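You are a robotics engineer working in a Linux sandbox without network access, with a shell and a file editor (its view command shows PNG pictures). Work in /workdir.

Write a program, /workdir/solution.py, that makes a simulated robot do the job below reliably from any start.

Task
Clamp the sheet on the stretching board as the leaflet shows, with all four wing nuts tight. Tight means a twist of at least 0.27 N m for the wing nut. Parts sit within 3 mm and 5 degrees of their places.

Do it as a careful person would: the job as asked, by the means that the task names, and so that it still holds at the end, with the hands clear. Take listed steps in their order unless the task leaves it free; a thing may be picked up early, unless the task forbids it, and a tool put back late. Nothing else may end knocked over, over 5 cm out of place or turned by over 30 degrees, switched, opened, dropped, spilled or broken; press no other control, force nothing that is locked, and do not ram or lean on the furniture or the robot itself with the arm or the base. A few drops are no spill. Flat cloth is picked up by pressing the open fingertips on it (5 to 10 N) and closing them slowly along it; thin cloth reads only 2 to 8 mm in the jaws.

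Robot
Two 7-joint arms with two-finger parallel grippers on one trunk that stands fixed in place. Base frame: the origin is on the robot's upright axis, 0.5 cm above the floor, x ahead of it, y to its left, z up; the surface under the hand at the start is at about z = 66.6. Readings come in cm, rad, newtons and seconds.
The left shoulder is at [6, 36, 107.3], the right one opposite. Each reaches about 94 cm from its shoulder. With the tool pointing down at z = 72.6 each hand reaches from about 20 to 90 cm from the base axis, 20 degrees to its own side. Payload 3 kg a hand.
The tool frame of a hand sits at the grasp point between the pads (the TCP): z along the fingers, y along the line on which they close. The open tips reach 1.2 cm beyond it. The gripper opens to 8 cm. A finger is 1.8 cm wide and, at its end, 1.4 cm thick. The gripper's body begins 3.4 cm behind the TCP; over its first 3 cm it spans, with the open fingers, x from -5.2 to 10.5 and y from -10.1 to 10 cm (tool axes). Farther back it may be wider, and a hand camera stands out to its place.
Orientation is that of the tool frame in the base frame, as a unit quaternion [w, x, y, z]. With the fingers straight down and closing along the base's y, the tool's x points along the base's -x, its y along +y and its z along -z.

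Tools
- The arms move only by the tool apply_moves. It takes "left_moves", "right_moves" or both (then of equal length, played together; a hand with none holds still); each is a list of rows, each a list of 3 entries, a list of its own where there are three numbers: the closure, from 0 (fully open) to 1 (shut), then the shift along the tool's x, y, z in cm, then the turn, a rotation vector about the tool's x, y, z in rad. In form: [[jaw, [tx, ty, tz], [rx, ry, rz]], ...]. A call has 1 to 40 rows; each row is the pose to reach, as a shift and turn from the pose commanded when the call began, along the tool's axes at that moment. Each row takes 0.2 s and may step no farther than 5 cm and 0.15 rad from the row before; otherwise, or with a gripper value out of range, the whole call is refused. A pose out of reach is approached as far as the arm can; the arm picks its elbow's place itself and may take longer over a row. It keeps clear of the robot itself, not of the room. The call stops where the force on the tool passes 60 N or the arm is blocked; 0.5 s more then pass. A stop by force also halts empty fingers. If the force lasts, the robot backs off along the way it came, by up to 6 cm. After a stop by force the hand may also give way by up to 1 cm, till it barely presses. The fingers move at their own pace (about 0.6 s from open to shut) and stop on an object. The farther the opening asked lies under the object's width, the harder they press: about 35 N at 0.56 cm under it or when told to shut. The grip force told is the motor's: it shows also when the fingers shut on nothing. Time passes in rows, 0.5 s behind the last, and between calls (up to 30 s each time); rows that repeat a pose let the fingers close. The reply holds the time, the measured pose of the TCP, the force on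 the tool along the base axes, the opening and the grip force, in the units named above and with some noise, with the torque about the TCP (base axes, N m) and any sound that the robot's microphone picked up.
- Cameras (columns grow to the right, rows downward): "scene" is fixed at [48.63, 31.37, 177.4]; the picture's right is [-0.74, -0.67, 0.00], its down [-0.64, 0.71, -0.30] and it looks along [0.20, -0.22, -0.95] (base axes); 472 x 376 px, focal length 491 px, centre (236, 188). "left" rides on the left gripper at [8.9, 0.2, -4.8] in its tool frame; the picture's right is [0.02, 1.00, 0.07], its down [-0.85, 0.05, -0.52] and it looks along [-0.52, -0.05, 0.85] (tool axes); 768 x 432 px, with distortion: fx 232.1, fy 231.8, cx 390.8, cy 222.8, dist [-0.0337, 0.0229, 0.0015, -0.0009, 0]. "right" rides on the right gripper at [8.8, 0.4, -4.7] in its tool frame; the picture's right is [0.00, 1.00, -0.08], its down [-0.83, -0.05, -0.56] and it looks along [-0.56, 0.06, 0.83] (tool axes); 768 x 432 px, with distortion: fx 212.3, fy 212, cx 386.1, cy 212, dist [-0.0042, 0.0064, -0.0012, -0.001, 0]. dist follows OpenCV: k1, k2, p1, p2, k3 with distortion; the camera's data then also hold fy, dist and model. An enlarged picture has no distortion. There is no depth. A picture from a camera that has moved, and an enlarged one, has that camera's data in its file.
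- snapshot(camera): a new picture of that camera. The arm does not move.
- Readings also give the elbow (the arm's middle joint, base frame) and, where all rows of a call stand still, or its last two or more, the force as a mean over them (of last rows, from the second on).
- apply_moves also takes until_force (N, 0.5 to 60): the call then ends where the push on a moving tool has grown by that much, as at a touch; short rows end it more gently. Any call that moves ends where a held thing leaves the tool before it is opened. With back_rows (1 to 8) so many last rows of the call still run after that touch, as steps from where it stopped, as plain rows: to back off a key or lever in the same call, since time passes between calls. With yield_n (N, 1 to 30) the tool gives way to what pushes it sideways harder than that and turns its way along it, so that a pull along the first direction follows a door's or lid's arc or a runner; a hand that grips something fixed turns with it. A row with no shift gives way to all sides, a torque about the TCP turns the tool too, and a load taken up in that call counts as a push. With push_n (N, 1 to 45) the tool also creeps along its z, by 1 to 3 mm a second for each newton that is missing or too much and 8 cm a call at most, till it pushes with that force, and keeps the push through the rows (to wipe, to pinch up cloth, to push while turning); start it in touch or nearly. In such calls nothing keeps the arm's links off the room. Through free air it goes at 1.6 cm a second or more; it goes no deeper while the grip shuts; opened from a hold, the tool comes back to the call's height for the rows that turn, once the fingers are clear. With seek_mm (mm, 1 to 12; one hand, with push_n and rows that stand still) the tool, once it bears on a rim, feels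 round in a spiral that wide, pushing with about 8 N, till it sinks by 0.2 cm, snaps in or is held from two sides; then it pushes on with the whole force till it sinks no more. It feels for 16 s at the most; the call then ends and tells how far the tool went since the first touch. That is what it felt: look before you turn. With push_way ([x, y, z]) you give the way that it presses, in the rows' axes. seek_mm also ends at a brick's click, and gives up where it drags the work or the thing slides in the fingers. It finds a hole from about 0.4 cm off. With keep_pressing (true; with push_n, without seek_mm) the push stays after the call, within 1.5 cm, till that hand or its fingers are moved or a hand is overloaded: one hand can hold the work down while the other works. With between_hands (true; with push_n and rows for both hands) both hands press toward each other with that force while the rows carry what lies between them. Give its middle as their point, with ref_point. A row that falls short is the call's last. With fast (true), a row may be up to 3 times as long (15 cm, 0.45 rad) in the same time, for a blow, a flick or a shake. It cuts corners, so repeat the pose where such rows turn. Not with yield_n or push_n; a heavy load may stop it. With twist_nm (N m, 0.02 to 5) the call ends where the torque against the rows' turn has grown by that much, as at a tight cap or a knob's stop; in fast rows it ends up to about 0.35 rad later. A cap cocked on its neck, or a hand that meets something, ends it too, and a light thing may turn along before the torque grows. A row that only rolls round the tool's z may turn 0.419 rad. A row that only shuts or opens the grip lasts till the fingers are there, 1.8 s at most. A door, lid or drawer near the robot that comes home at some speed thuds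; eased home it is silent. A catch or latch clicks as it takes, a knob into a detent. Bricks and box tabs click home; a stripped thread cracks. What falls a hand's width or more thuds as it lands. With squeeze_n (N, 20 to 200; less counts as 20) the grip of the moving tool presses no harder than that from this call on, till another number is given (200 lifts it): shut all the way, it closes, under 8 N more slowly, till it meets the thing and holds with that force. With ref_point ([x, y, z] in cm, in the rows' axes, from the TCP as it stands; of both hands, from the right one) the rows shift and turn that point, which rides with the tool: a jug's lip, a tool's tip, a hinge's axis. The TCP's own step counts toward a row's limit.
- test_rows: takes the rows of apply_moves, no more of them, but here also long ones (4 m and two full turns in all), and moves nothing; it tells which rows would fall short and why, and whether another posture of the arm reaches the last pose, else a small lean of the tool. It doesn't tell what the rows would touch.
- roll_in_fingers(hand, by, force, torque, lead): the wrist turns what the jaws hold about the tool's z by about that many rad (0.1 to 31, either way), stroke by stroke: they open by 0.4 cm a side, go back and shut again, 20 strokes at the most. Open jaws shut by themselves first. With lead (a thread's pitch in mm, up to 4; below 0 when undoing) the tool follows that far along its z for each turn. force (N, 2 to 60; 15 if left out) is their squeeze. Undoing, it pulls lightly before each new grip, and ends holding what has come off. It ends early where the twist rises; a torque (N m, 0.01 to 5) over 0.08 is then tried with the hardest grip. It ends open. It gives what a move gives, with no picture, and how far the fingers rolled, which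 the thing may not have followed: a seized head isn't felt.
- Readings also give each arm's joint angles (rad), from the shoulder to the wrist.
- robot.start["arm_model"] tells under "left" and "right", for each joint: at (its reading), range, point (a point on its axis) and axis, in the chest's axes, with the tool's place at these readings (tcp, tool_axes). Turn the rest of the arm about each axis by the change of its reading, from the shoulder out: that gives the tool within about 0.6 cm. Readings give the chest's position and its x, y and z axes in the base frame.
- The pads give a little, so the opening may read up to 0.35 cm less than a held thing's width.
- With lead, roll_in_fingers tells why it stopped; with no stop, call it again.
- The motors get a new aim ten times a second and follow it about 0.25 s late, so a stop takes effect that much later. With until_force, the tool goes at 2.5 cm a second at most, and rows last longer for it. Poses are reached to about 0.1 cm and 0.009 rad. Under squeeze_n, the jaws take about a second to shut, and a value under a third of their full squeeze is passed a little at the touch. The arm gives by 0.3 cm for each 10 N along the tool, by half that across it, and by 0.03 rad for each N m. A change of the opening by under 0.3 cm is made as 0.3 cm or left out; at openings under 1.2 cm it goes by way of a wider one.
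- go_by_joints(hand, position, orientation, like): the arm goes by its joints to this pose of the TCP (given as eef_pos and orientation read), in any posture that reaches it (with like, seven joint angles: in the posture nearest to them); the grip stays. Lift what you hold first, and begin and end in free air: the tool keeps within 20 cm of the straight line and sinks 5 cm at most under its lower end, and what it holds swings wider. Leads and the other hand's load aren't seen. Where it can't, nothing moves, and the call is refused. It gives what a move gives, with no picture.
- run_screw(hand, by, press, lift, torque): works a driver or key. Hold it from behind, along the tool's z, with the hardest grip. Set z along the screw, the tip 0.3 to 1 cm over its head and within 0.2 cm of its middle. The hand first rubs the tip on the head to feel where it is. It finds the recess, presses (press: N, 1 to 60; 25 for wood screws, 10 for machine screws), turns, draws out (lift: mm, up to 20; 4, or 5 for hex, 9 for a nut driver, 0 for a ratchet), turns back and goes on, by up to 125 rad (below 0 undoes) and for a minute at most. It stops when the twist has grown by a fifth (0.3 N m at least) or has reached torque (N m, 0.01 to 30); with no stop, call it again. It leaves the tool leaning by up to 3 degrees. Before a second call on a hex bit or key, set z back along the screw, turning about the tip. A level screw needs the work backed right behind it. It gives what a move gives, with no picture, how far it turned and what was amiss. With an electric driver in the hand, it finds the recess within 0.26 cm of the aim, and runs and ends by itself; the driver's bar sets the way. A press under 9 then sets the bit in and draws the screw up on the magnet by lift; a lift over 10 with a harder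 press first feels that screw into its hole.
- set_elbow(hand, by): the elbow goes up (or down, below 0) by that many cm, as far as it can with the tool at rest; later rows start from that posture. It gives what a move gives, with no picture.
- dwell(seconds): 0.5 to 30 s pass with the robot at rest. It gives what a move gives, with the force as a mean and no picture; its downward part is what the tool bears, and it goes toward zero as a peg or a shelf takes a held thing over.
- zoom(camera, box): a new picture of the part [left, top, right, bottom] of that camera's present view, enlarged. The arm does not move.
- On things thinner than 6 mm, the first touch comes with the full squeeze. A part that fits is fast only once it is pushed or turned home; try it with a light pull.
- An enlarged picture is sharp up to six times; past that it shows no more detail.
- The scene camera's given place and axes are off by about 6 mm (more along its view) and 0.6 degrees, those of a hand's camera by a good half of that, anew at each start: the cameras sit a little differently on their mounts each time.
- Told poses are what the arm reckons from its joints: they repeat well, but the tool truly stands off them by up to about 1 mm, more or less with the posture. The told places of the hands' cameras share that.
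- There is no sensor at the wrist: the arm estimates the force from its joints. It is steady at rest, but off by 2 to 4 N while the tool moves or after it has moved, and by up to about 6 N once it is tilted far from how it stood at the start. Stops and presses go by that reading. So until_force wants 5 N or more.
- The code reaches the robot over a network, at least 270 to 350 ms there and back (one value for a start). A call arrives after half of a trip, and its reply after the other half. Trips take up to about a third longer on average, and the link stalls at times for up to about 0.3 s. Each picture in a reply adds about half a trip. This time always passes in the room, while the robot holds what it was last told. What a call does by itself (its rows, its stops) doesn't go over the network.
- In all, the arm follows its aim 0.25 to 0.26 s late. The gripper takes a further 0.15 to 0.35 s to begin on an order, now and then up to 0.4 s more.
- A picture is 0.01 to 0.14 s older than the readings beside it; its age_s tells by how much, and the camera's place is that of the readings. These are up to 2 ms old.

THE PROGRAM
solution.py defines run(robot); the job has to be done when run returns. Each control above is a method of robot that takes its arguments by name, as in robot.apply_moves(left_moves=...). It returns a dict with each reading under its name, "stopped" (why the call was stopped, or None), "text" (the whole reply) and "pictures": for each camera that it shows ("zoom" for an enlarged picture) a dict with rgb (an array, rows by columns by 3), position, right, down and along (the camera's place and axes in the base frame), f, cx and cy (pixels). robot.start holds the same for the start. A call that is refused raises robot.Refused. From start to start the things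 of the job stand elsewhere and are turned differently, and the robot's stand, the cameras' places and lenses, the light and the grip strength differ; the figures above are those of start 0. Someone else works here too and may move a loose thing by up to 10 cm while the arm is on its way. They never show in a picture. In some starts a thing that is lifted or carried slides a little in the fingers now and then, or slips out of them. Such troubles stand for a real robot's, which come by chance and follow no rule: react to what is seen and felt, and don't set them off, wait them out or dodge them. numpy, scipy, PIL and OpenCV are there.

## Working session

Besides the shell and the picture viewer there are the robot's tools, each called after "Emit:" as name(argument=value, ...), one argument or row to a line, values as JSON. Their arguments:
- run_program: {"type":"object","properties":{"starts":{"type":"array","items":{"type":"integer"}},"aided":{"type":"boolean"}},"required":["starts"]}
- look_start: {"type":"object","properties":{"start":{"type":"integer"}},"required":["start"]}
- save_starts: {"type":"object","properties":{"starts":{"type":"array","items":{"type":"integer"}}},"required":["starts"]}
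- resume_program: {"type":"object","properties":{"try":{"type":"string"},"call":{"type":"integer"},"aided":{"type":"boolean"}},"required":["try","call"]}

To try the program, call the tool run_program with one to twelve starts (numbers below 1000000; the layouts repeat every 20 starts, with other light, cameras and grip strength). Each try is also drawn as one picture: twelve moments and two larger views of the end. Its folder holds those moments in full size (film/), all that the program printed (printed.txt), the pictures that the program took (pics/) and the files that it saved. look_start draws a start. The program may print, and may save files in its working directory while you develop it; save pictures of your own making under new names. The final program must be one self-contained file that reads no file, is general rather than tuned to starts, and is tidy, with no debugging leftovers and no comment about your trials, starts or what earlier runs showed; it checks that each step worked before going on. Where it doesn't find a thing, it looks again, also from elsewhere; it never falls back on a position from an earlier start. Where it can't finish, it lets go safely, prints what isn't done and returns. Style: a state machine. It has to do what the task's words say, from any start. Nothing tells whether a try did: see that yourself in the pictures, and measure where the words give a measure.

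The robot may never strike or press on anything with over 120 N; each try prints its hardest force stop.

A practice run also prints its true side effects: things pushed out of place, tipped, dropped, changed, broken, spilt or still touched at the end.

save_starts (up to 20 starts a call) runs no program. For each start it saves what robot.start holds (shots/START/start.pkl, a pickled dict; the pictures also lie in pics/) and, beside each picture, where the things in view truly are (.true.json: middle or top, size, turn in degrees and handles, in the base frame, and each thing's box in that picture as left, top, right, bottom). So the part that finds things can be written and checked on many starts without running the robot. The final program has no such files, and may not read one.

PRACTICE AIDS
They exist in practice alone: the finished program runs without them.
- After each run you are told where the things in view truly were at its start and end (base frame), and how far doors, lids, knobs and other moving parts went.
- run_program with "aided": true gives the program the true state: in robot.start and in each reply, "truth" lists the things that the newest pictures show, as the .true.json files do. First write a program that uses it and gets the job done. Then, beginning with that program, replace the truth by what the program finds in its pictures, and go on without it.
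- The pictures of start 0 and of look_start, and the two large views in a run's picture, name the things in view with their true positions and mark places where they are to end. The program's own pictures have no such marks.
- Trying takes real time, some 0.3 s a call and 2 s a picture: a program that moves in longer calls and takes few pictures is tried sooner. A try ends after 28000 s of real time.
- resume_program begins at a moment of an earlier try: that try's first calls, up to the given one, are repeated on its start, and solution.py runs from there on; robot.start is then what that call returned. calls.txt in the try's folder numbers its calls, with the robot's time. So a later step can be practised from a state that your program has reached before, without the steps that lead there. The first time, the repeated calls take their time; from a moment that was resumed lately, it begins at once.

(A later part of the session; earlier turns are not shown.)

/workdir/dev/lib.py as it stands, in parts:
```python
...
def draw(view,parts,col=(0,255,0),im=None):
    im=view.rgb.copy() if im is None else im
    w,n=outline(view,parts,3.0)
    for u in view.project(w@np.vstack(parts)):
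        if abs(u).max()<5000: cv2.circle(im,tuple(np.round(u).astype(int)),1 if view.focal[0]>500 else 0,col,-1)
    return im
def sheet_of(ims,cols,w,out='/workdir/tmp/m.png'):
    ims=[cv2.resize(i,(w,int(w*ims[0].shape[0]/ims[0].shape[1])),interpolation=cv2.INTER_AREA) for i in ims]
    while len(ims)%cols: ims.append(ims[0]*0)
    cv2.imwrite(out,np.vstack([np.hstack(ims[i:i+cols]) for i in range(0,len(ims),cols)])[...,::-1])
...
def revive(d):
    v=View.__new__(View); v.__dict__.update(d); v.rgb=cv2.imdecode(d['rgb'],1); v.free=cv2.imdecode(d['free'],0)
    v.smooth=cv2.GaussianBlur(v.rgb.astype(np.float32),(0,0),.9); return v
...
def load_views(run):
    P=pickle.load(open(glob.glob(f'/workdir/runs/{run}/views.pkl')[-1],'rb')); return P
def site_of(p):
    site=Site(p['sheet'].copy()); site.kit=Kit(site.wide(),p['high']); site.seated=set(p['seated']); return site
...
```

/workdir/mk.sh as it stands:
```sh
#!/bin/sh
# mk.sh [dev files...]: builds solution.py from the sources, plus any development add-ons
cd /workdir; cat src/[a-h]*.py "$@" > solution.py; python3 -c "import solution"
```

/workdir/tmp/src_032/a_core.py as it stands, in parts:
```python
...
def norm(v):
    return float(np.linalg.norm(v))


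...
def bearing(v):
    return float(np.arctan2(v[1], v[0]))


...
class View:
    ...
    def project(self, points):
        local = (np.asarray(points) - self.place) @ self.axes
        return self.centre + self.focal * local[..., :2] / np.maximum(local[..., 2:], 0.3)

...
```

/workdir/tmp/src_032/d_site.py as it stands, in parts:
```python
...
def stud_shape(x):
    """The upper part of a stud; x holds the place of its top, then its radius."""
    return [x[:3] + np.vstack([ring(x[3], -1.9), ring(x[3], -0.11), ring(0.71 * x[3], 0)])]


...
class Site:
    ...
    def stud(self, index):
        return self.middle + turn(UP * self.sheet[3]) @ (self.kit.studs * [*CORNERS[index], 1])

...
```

```bash
cd /workdir && cat dev/lib.py | head -70; cat dev/res.sh
```

```text
import glob,pickle,sys,time
for f in sorted(glob.glob('/workdir/src/[a-y]*.py')): exec(compile(open(f).read(),f,'exec'))
np.set_printoptions(precision=3,suppress=True,linewidth=170)
def Rq(q): return Rotation.from_quat([q[1],q[2],q[3],q[0]]).as_matrix()
def draw(view,parts,col=(0,255,0),im=None):
    im=view.rgb.copy() if im is None else im
    w,n=outline(view,parts,3.0)
    for u in view.project(w@np.vstack(parts)):
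        if abs(u).max()<5000: cv2.circle(im,tuple(np.round(u).astype(int)),1 if view.focal[0]>500 else 0,col,-1)
    return im
def sheet_of(ims,cols,w,out='/workdir/tmp/m.png'):
    ims=[cv2.resize(i,(w,int(w*ims[0].shape[0]/ims[0].shape[1])),interpolation=cv2.INTER_AREA) for i in ims]
    while len(ims)%cols: ims.append(ims[0]*0)
    cv2.imwrite(out,np.vstack([np.hstack(ims[i:i+cols]) for i in range(0,len(ims),cols)])[...,::-1])
def crop(view,im,P,half):
    u=view.project(P); r=half*view.px_per_cm(P)
    return cv2.warpAffine(im,np.array([[150/r,0,150-u[0]*150/r],[0,150/r,150-u[1]*150/r]]),(300,300))
def revive(d):
    v=View.__new__(View); v.__dict__.update(d); v.rgb=cv2.imdecode(d['rgb'],1); v.free=cv2.imdecode(d['free'],0)
    v.smooth=cv2.GaussianBlur(v.rgb.astype(np.float32),(0,0),.9); return v
def load_log(s,run='01[5-6]'):
    log,sheet,fix=pickle.load(open(glob.glob(f'/workdir/runs/{run}_start{s}/log.pkl')[-1],'rb')); out=[]; T={}
    for tag,h,d,tr,pose in log:
        v=revive(d); v.correct(fix[h]); out.append((tag,h,v,pose))
        for t in tr:
            if 'centre' in t: T[t['name'],tuple(t['centre'])]=t
    b=[t for t in T.values() if 'board' in t['name']][0]; k=b['size'][0]/26.4; kz=b['size'][2]/4.1
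    site=Site(np.r_[b['centre'][:2],b['foot_top_z'][0]+1.75*kz,np.radians(b['yaw']),SHEET*k]); site.kit=Kit(k,kz)
    return out,site,list(T.values())
def load_views(run):
    P=pickle.load(open(glob.glob(f'/workdir/runs/{run}/views.pkl')[-1],'rb')); return P
def site_of(p):
    site=Site(p['sheet'].copy()); site.kit=Kit(site.wide(),p['high']); site.seated=set(p['seated']); return site
def truths(P):
    T={}
    for p in P:
        for t in p['truth'] or []:
            if 'centre' in t: T[t['name'],tuple(t['centre'])]=t
    return list(T.values())
class FakeRig:
    def would_reach(self,*a): return True
def load_state(run,call=None):
    S=pickle.load(open(glob.glob(f'/workdir/runs/{run}/states.pkl')[-1],'rb'))
    if call is not None and call not in S: print(list(S))
    d=pickle.loads(S[max(S) if call is None else call]); s=Site(d['site']['sheet']); vars(s).update(d['site']); s.kit=Kit(s.wide(),d['high'])
    s.screens={k:Block(*b) for k,b in d['screens'].items()}; s.loose=[Part(*p) for p in d['loose']]
    r=Rig.__new__(Rig); vars(r).update(d['rig']); r.would_follow=lambda *a:True; r.pose=lambda h:(np.array([50.,20*SIDE[h],100]),FINGERS_DOWN); r.width=lambda h:8.
    m=Mover(r,s); m.parked=set(HANDS); return s,m,Planner(m)
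def shot_truth(s):
    import json; T={}
    for f in glob.glob(f'/workdir/shots/{s}/**/*.true.json',recursive=True):
        d=json.load(open(f)); d=d if isinstance(d,list) else d.get('things',d)
        for t in d:
            if 'centre' in t: T[t['name'],tuple(t['centre'])]=t
    return list(T.values())
def shot_site(s):
    T=shot_truth(s); b=[t for t in T if 'board' in t['name']][0]; k=b['size'][0]/26.4; kz=b['size'][2]/4.1
    site=Site(np.r_[b['centre'][:2],b['foot_top_z'][0]+1.75*kz,np.radians(b['yaw']),SHEET*k]); site.kit=Kit(k,kz)
    r=Rig.__new__(Rig); r.would_follow=lambda *a:True; r.pose=lambda h:(np.array([50.,20*SIDE[h],100]),FINGERS_DOWN); r.width=lambda h:8.; m=Mover(r,site); m.parked=set(HANDS); return site,m,Planner(m)
#!/bin/sh
# res.sh RUN CALL [experiment.py]: builds a solution.py that resumes at a saved state
cd /workdir; python3 -c "
import pickle,sys
S=pickle.load(open('runs/$1/states.pkl','rb'))
if $2 not in S: sys.exit(str(list(S)))
print('_RESUME =',repr(S[$2]))" > tmp/state.py && ./mk.sh dev/tail.py tmp/state.py $3
```

```bash
cd /workdir && cat > tmp/v1.py <<'E'
exec(open('dev/lib.py').read())
P=load_views('032_start225')
ims=[]
for p in P:
    if 255<=p['call']<=262 or 298<=p['call']<=305:
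        v=revive(p['view']); s=site_of(p)
        i=min(range(4),key=lambda i:norm(s.stud(i)-[52,7,83]))
        g=s.stud(i); print(p['call'],p['camera'],p['pose'][0],bearing(-p['pose'][1][:,0]),g,v.project(g),v.size)
        ims.append(cv2.resize(draw(v,stud_shape(np.r_[g,.255*s.kit.wide])),(300,300)))
sheet_of(ims,4,300)
E
python3 tmp/v1.py
```

```text
256 right [71.37  7.7  87.03] 0.9514647321816556 [52.077  7.145 83.535] [12025.348 -5740.64 ] [768 435]
258 right [67.27 13.41 86.96] 0.9540900052078696 [52.077  7.145 83.535] [10049.891 -8619.316] [768 435]
260 right [67.42 13.23 89.03] 0.9540900052078696 [52.077  7.145 83.535] [ 7147.723 -6495.116] [768 435]
262 right [71.44  7.44 89.07] 0.9540900052078696 [52.077  7.145 83.535] [ 8587.626 -4731.435] [768 435]
299 right [71.36  7.74 86.94] 0.9514828134545135 [52.101  7.178 83.535] [11688.318 -5563.726] [768 435]
301 right [67.27 13.38 87.02] 0.9585873709027292 [52.101  7.178 83.535] [10016.049 -8439.314] [768 435]
303 right [67.39 13.21 88.98] 0.9523107272874552 [52.101  7.178 83.535] [ 7088.659 -6421.686] [768 435]
305 right [71.46  7.45 89.05] 0.9514366760187183 [52.101  7.178 83.535] [ 8761.089 -4822.487] [768 435]
```

View /workdir/tmp/m.png

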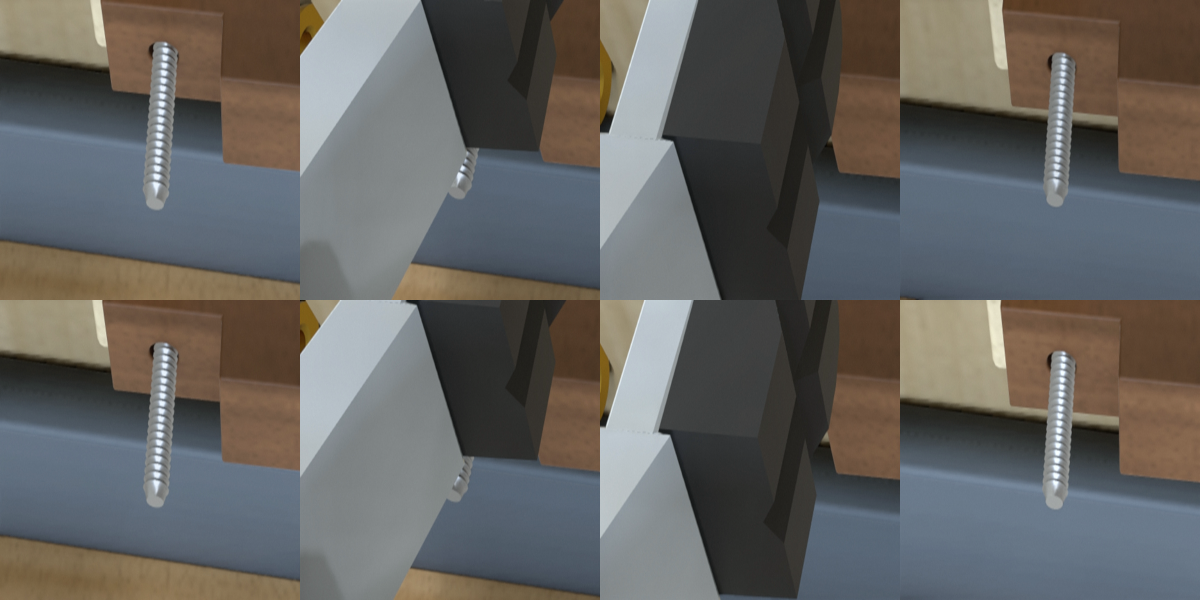

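```bash
cd /workdir && grep -n -v '^ *[0-9.]* #[0-9]*       ' runs/032_start245/log.txt | grep -e nut_grasp -e _drag -e measure_nut -e _board\ - -e '!!' -e check_nut | grep -v fit_board | cut -c1-200 | head -70
```

```text
2:   0.0 #3  find_board -> calibrate 
27: 168.6 #65  draw_board -> survey 
178: 701.2 #307    measure_nut -> nut[92.34 17.33 79.55] x[0.58 0.72 0.38] z[ 0.72 -0.67  0.18] TRUE [93.0, 16.7, 79.7] y52.0 t81
179: 701.2 #307    nut_grasp -> None 
180: 701.2 #308    nut_drag -> (left, [92.76 17.16 81.76], yaw -2.88 pitch 0.80, [-3.18 -3.18  0.  ], True) 
193: 768.6 #335    measure_nut -> nut[ 72.89 -13.78  79.6 ] x[ 0.74 -0.6   0.29] z[-0.63 -0.78  0.  ] TRUE [72.3, -14.6, 79.6] y-39.0 t90
194: 768.6 #336    nut_grasp -> grasp right [ 72.17 -14.67  80.42] yaw 0.89 pitch -0.36 open 4.9 cost 0.91 
210: 829.1 #361    measure_nut -> nut[66.77 12.   80.89] x[-0.53  0.85  0.  ] z[0.02 0.01 1.  ] TRUE [66.8, 12.0, 81.8] y122.0 t0
211: 829.1 #362    nut_grasp -> grasp left [66.8  12.02 82.69] yaw 0.56 pitch 0.00 open 5.0 cost -0.17 
225: 872.8 #381  hold_board -> None 
258: 999.1 #428  turn_nut -> check_nut 
261:1011.1 #435    measure_nut -> nut[82.49 17.93 82.44] x[0.96 0.29 0.  ] z[ 0.01 -0.03  1.  ] TRUE [82.5, 17.9, 83.4] y-163.0 t0
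262:1011.1 #435  check_nut -> choose 
264:1017.5 #439    measure_nut -> nut[92.88 16.01 80.02] x[ 0.75  0.66 -0.01] z[ 0.59 -0.68 -0.44] TRUE [93.5, 15.3, 79.5] y42.0 t120
265:1017.5 #439    nut_grasp -> None 
266:1017.5 #439    nut_drag -> None 
267:1017.5 #439    tray_drag -> None 
268:1017.5 #439   !! plan_nut there is no way to get at a wing nut
280:1075.7 #467    measure_nut -> nut[92.92 16.   79.97] x[ 0.75  0.66 -0.01] z[ 0.59 -0.67 -0.44] TRUE [93.5, 15.3, 79.5] y42.0 t120
281:1075.7 #467    nut_grasp -> None 
282:1075.7 #467    nut_drag -> None 
283:1075.7 #467    tray_drag -> None 
284:1075.7 #467   !! plan_nut there is no way to get at a wing nut
308:1175.1 #505  return_board -> survey 
317:1221.3 #528    measure_nut -> nut[ 65.37 -30.19  80.22] x[-0.95 -0.1   0.29] z[-0.1   1.    0.01] TRUE [65.3, -29.3, 80.2] y-174.0 t90
318:1221.3 #529    nut_grasp -> grasp right [ 65.27 -29.08  80.99] yaw -1.47 pitch -0.36 open 4.9 cost 0.62 
330:1262.7 #546    measure_nut -> nut[73.5   2.95 80.85] x[-0.86 -0.5   0.01] z[0.01 0.   1.  ] TRUE [73.5, 2.9, 81.8] y-150.0 t0
331:1262.7 #547    nut_grasp -> grasp right [73.51  2.96 82.65] yaw -1.05 pitch 0.00 open 5.0 cost -0.10 
344:1311.5 #565  hold_board -> None 
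375:1429.2 #609  turn_nut -> check_nut 
377:1442.6 #614    measure_nut -> nut[ 78.02 -11.33  82.42] x[-0.9   0.44  0.01] z[0.02 0.02 1.  ] TRUE [78.1, -11.4, 83.4] y154.0 t0
378:1442.6 #614  check_nut -> choose 
381:1456.9 #619    measure_nut -> nut[97.06 35.46 80.23] x[-0.33 -0.9  -0.29] z[-0.93  0.37 -0.07] TRUE [96.2, 35.9, 80.2] y-110.0 t90
386:1456.9 #623    nut_grasp -> None 
387:1456.9 #623    nut_drag -> None 
388:1456.9 #624    tray_drag -> (left, [80.65 30.63 81.16], yaw 0.78 pitch -0.30, [-3.8   0.02  0.  ], True) 
403:1533.4 #656    measure_nut -> None TRUE [93.3, 36.2, 80.2] y-109.0 t90
406:1540.2 #660    measure_nut -> nut[94.1  35.78 80.34] x[-0.31 -0.9  -0.3 ] z[-0.94  0.34 -0.06] TRUE [93.3, 36.2, 80.2] y-109.0 t90
411:1540.2 #665    nut_grasp -> grasp left [93.05 36.29 81.05] yaw -3.08 pitch 0.60 open 4.8 cost 3.62 
412:1540.2 #666    nut_drag -> (left, [96.07 36.11 81.28], yaw 3.14 pitch 0.80, [-5.85  0.    0.  ], False) 
432:1629.5 #705    measure_nut -> nut[92.16 35.79 80.68] x[-0.1  -0.99  0.04] z[-0.89  0.07 -0.45] TRUE [91.4, 35.9, 80.1] y-94.0 t120
435:1629.5 #708    nut_grasp -> grasp left [91.   35.98 81.05] yaw -2.45 pitch 0.60 open 4.3 cost 3.52 
446:1672.3 #725    measure_nut -> nut[76.13  6.85 81.64] x[-0.   -0.96  0.29] z[-1.  0.  0.] TRUE [75.2, 6.9, 81.6] y-90.0 t90
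447:1672.3 #726    nut_grasp -> grasp left [74.98  6.86 82.25] yaw -0.00 pitch -0.18 open 4.9 cost 0.53 
458:1707.5 #742    measure_nut -> nut[75.53  7.07 80.92] x[-0.98  0.18  0.01] z[ 0.01 -0.01  1.  ] TRUE [75.6, 7.0, 81.8] y-10.0 t0
459:1707.5 #743    nut_grasp -> grasp left [75.54  7.06 82.72] yaw -1.75 pitch 0.00 open 5.0 cost -0.12 
472:1752.5 #760  hold_board -> None 
505:1879.7 #807  turn_nut -> check_nut 
507:1889.8 #812    measure_nut -> nut[77.59 20.79 82.41] x[ 0.86  0.51 -0.02] z[ 0.04 -0.02  1.  ] TRUE [77.6, 20.8, 83.4] y-149.0 t0
508:1889.8 #812  check_nut -> choose 
510:1896.3 #816    measure_nut -> nut[91.53 15.49 79.82] x[0.37 0.92 0.11] z[ 0.89 -0.32 -0.31] TRUE [92.4, 15.2, 79.6] y68.0 t112
511:1896.3 #816    nut_grasp -> None 
512:1896.3 #816    nut_drag -> None 
513:1896.3 #816    tray_drag -> None 
514:1896.3 #816   !! plan_nut there is no way to get at a wing nut
524:1951.3 #843    measure_nut -> None TRUE [78.1, -11.3, 83.4] y154.0 t0
528:1972.0 #852    measure_nut -> None TRUE [77.6, 20.8, 83.4] y-149.0 t0
531:1985.8 #860    measure_nut -> None TRUE [77.6, 20.8, 83.4] y-149.0 t0
534:1993.5 #864    measure_nut -> nut[91.51 15.5  79.84] x[0.37 0.92 0.1 ] z[ 0.89 -0.33 -0.31] TRUE [92.4, 15.2, 79.6] y68.0 t112
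535:1993.5 #864    nut_grasp -> None 
536:1993.5 #864    nut_drag -> None 
537:1993.5 #864    tray_drag -> None 
538:1993.5 #864   !! plan_nut there is no way to get at a wing nut
550:2056.1 #894    measure_nut -> None TRUE [77.6, 20.8, 83.4] y-149.0 t0
553:2069.6 #902    measure_nut -> None TRUE [77.6, 20.8, 83.4] y-149.0 t0
556:2076.9 #906    measure_nut -> nut[91.43 15.55 79.97] x[0.39 0.92 0.08] z[ 0.88 -0.35 -0.33] TRUE [92.4, 15.2, 79.6] y68.0 t112
557:2076.9 #906    nut_grasp -> None 
559:2076.9 #907    nut_drag -> None 
560:2076.9 #907    tray_drag -> None 
561:2076.9 #907   !! plan_nut there is no way to get at a wing nut
```

```bash
cd /workdir && for r in $(ls -d runs/02[4-9]_start* runs/03*_start* | awk -F'start' '$2%20==5'); do echo "== $r $(tail -1 $r/printed.txt | cut -c1-40)"; grep -A3 'measure_nut -> nut\[\(8[5-9]\|9[0-9]\)\.[0-9 ]* 1[2-9]\.[0-9 ]* \(7\|80\)' $r/log.txt | grep -e measure_nut -e nut_grasp -e _drag | cut -c1-170 | head -9; done
```

```text
== runs/024_start165 Not done: 0 bars are not in place and 1 
 677.5 #292    measure_nut -> nut[91.68 17.24 79.64] x[0.43 0.83 0.35] z[ 0.87 -0.48  0.09] TRUE [92.5, 16.8, 79.7] y63.0 t85
1388.5 #595    measure_nut -> nut[91.72 17.23 79.61] x[0.42 0.83 0.35] z[ 0.87 -0.48  0.09] TRUE [92.5, 16.8, 79.7] y63.0 t85
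1388.5 #595    nut_grasp -> None 
1509.0 #661    measure_nut -> nut[91.65 17.21 79.67] x[0.43 0.83 0.35] z[ 0.87 -0.48  0.09] TRUE [92.5, 16.8, 79.7] y63.0 t85
1509.0 #661    nut_grasp -> None 
1658.3 #743    measure_nut -> nut[91.56 17.24 79.76] x[0.42 0.83 0.35] z[ 0.87 -0.48  0.09] TRUE [92.5, 16.8, 79.7] y63.0 t85
1658.3 #743    nut_grasp -> None 
1658.3 #744    nut_drag -> ([92.51 16.79 81.93], yaw 3.14 pitch 0.55, [-3.9   2.25  0.  ]) 
1686.8 #752    measure_nut -> nut[91.24 17.54 78.96] x[ 0.32  0.95 -0.01] z[-0.    0.01  1.  ] TRUE [91.2, 17.6, 79.9] y72.0 t0
== runs/025_start165 Not done: 4 bars are not in place and 4 
 121.4 #56    measure_nut -> nut[91.75 17.25 79.59] x[0.44 0.83 0.34] z[ 0.86 -0.5   0.1 ] TRUE [92.5, 16.8, 79.7] y63.0 t85
 121.4 #56    nut_drag -> None 
 168.7 #76    measure_nut -> nut[91.79 17.2  79.51] x[0.42 0.84 0.35] z[ 0.87 -0.49  0.11] TRUE [92.5, 16.8, 79.7] y63.0 t85
 168.7 #76    nut_drag -> None 
 182.3 #84    measure_nut -> None TRUE [96.3, 36.1, 80.2] y-111.0 t90
== runs/026_start165 Not done: 0 bars are not in place and 1 
 794.1 #348    measure_nut -> nut[91.69 17.21 79.67] x[0.43 0.83 0.35] z[ 0.87 -0.48  0.09] TRUE [92.5, 16.8, 79.7] y63.0 t85
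 794.1 #349    nut_grasp -> grasp left [91.23 16.01 80.41] yaw -2.83 pitch 0.60 open 3.6 cost 4.70 
 870.4 #380    measure_nut -> nut[95.56 16.12 80.04] x[ 0.96 -0.27  0.  ] z[-0.23 -0.85 -0.48] TRUE [95.3, 15.3, 79.5] y-15.0 t120
 870.4 #380    nut_grasp -> None 
 870.4 #380    nut_drag -> None 
1577.0 #691    measure_nut -> nut[94.65 15.49 80.05] x[ 0.99 -0.15  0.  ] z[-0.13 -0.88 -0.45] TRUE [94.5, 14.6, 79.5] y-9.0 t120
1577.0 #691    nut_grasp -> None 
1577.0 #691    nut_drag -> None 
1644.6 #725    measure_nut -> nut[94.77 15.42 79.98] x[ 0.99 -0.14  0.01] z[-0.12 -0.88 -0.46] TRUE [94.5, 14.6, 79.5] y-9.0 t120
== runs/027_start165 Done: all four bars are in place and all
 844.3 #403    measure_nut -> nut[91.74 17.22 79.62] x[0.44 0.83 0.34] z[ 0.87 -0.49  0.09] TRUE [92.5, 16.8, 79.7] y63.0 t85
 844.3 #404    nut_grasp -> grasp left [91.22 16.02 80.42] yaw -2.84 pitch 0.60 open 3.6 cost 4.68 
 844.3 #406    nut_drag -> (left, [92.37 16.88 81.78], yaw -2.88 pitch 0.80, [-4.5  0.   0. ]) 
 916.5 #434    measure_nut -> nut[90.92 17.38 78.94] x[-0.03  1.    0.01] z[ 0.02 -0.01  1.  ] TRUE [90.9, 17.4, 79.9] y91.0 t0
 916.5 #435    nut_grasp -> grasp left [90.12 17.   80.4 ] yaw -2.72 pitch 0.78 open 4.2 cost 4.01 
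 916.5 #436    nut_drag -> (left, [91.42 17.41 81.63], yaw -2.88 pitch 0.55, [-4.5  0.   0. ]) 
 989.5 #465    measure_nut -> nut[89.84 17.26 80.01] x[-0.33 -0.94  0.01] z[-0.83  0.29 -0.48] TRUE [88.9, 17.6, 79.5] y71.0 t120
 989.5 #466    nut_grasp -> grasp left [88.72 17.72 80.42] yaw -2.69 pitch 0.60 open 4.3 cost 3.78 
 989.5 #467    nut_drag -> (left, [89.81 17.67 81.86], yaw -2.62 pitch 0.55, [-3.9  -2.25  0.  ]) 
== runs/028_start185 Not done: 0 bars are not in place and 1 
 672.4 #302    measure_nut -> nut[91.62 17.25 79.69] x[0.56 0.78 0.29] z[ 0.81 -0.58 -0.02] TRUE [92.6, 16.6, 79.6] y54.0 t90
 672.4 #302    nut_grasp -> None 
 672.4 #303    nut_drag -> (left, [92.57 17.01 81.8 ], yaw 3.14 pitch 0.55, [-4.35 -1.16  0.  ]) 
 743.5 #331    measure_nut -> nut[91.56 17.17 79.61] x[0.54 0.79 0.28] z[ 0.83 -0.56 -0.02] TRUE [92.4, 16.6, 79.6] y56.0 t90
 743.5 #331    nut_grasp -> None 
 743.5 #332    nut_drag -> (left, [92.52 16.76 81.72], yaw 3.14 pitch 0.55, [-4.35  1.16  0.  ]) 
 817.5 #360    measure_nut -> nut[92.18 16.96 80.11] x[0.64 0.77 0.  ] z[ 0.68 -0.56 -0.47] TRUE [93.0, 16.3, 79.5] y50.0 t120
 817.5 #361    nut_grasp -> grasp left [91.61 15.61 80.34] yaw -2.65 pitch 0.78 open 4.0 cost 4.48 
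 817.5 #362    nut_drag -> (left, [92.69 16.49 81.95], yaw -2.88 pitch 0.80, [-4.35  1.16  0.  ]) 
== runs/029_start185 Done: all four bars are in place and all
 714.5 #327    measure_nut -> nut[91.6  17.27 79.71] x[0.56 0.77 0.29] z[ 0.81 -0.58 -0.03] TRUE [92.6, 16.6, 79.6] y54.0 t90
 714.5 #327    nut_grasp -> None 
 714.5 #328    nut_drag -> (left, [92.58 16.93 81.82], yaw 3.14 pitch 0.55, [-4.5  0.   0. ]) 
 785.9 #356    measure_nut -> nut[91.99 17.16 80.  ] x[0.62 0.79 0.  ] z[ 0.7  -0.55 -0.46] TRUE [92.8, 16.5, 79.5] y52.0 t120
 785.9 #357    nut_grasp -> grasp left [91.39 15.75 80.31] yaw -2.63 pitch 0.78 open 4.0 cost 5.11 
 785.9 #358    nut_drag -> (left, [92.53 16.78 81.84], yaw -2.88 pitch 0.80, [-4.5  0.   0. ]) 
 859.5 #386    measure_nut -> nut[89.96 17.71 78.82] x[0.1  1.   0.01] z[-0.01 -0.01  1.  ] TRUE [89.9, 17.7, 79.9] y84.0 t0
 859.5 #387    nut_grasp -> grasp left [89.47 17.31 80.32] yaw -2.45 pitch 0.60 open 4.1 cost 4.03 
 859.5 #388    nut_drag -> (left, [90.42 17.87 81.53], yaw -2.62 pitch 0.55, [-4.35 -1.16  0.  ]) 
== runs/029_start205 Done: all four bars are in place and all
 763.1 #348    measure_nut -> nut[92.17 17.33 79.54] x[0.57 0.74 0.37] z[ 0.76 -0.64  0.11] TRUE [93.0, 16.6, 79.7] y53.0 t83
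 763.1 #348    nut_grasp -> None 
 763.1 #349    nut_drag -> (left, [92.74 16.9  81.72], yaw -2.88 pitch 0.80, [-4.5  0.   0. ]) 
 837.3 #377    measure_nut -> nut[92.12 17.25 79.48] x[0.32 0.86 0.38] z[ 0.91 -0.4   0.14] TRUE [93.1, 16.8, 79.7] y69.0 t81
 837.3 #377    nut_grasp -> None 
 837.3 #378    nut_drag -> (left, [92.77 16.96 81.67], yaw -2.88 pitch 0.80, [-4.5  0.   0. ]) 
 911.1 #406    measure_nut -> nut[91.45 17.4  78.84] x[-0.02  1.    0.01] z[-0.01 -0.01  1.  ] TRUE [91.6, 17.3, 79.9] y90.0 t0
 911.1 #406    nut_grasp -> None 
 911.1 #407    nut_drag -> (left, [91.93 17.34 81.54], yaw -2.88 pitch 0.55, [-4.35  1.16  0.  ]) 
== runs/031_start225 Not done: 0 bars are not in place and 3 
 700.0 #313    measure_nut -> nut[91.49 17.14 79.64] x[0.44 0.85 0.29] z[ 0.88 -0.47  0.02] TRUE [92.4, 16.7, 79.6] y63.0 t90
 700.0 #314    nut_grasp -> grasp left [91.6  16.16 80.49] yaw -2.84 pitch 0.60 open 3.6 cost 4.57 
 700.0 #315    nut_drag -> (left, [92.47 16.98 81.77], yaw 3.14 pitch 0.55, [-4.35 -1.16  0.  ], True) 
 773.8 #345    measure_nut -> nut[91.85 17.08 79.96] x[ 0.53  0.85 -0.01] z[ 0.76 -0.48 -0.44] TRUE [92.6, 16.6, 79.5] y58.0 t120
 773.8 #346    nut_grasp -> grasp left [91.16 16.   80.49] yaw -2.91 pitch 0.60 open 3.6 cost 5.00 
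 773.8 #347    nut_drag -> (left, [92.39 16.67 81.82], yaw -2.88 pitch 0.80, [-4.35  1.16  0.  ], True) 
 850.4 #377    measure_nut -> nut[86.86 17.95 79.54] x[ 0.37  0.88 -0.28] z[ 0.92 -0.38  0.02] TRUE [87.7, 17.6, 79.6] y66.0 t90
 935.1 #424    measure_nut -> nut[85.53 18.55 79.7 ] x[-0.84 -0.45 -0.28] z[-0.46  0.89 -0.06] TRUE [85.1, 19.4, 79.6] y28.0 t90
 935.1 #425    nut_grasp -> grasp left [85.02 19.59 80.33] yaw -0.93 pitch -0.18 open 4.9 cost 2.13 
== runs/032_start225 Not done: 2 bars are not in place and 4 
== runs/032_start245 Not done: 0 bars are not in place and 1 
 701.2 #307    measure_nut -> nut[92.34 17.33 79.55] x[0.58 0.72 0.38] z[ 0.72 -0.67  0.18] TRUE [93.0, 16.7, 79.7] y52.0 t81
 701.2 #307    nut_grasp -> None 
 701.2 #308    nut_drag -> (left, [92.76 17.16 81.76], yaw -2.88 pitch 0.80, [-3.18 -3.18  0.  ], True) 
1017.5 #439    measure_nut -> nut[92.88 16.01 80.02] x[ 0.75  0.66 -0.01] z[ 0.59 -0.68 -0.44] TRUE [93.5, 15.3, 79.5] y42.0 t120
1017.5 #439    nut_grasp -> None 
1017.5 #439    nut_drag -> None 
1017.5 #439    tray_drag -> None 
1075.7 #467    measure_nut -> nut[92.92 16.   79.97] x[ 0.75  0.66 -0.01] z[ 0.59 -0.67 -0.44] TRUE [93.5, 15.3, 79.5] y42.0 t120
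1075.7 #467    nut_grasp -> None 
```

```bash
cd /workdir && ls runs/032_start245/film | head -30; cat > tmp/v2.py <<'E'
exec(open('dev/lib.py').read())
P=load_views('032_start245')
ims=[revive(p['view']).rgb for p in P if 308<=p['call']<=330 and p['camera']=='left' and 'survey_views' in str(p['by'])]
print(len(ims)); sheet_of(ims[:4],2,768)
E
python3 tmp/v2.py
```

```text
00_0s.png
01_52s.png
02_110s.png
03_243s.png
04_383s.png
05_604s.png
06_840s.png
07_1037s.png
08_1284s.png
09_1758s.png
10_2165s.png
11_2622s.png
4
```

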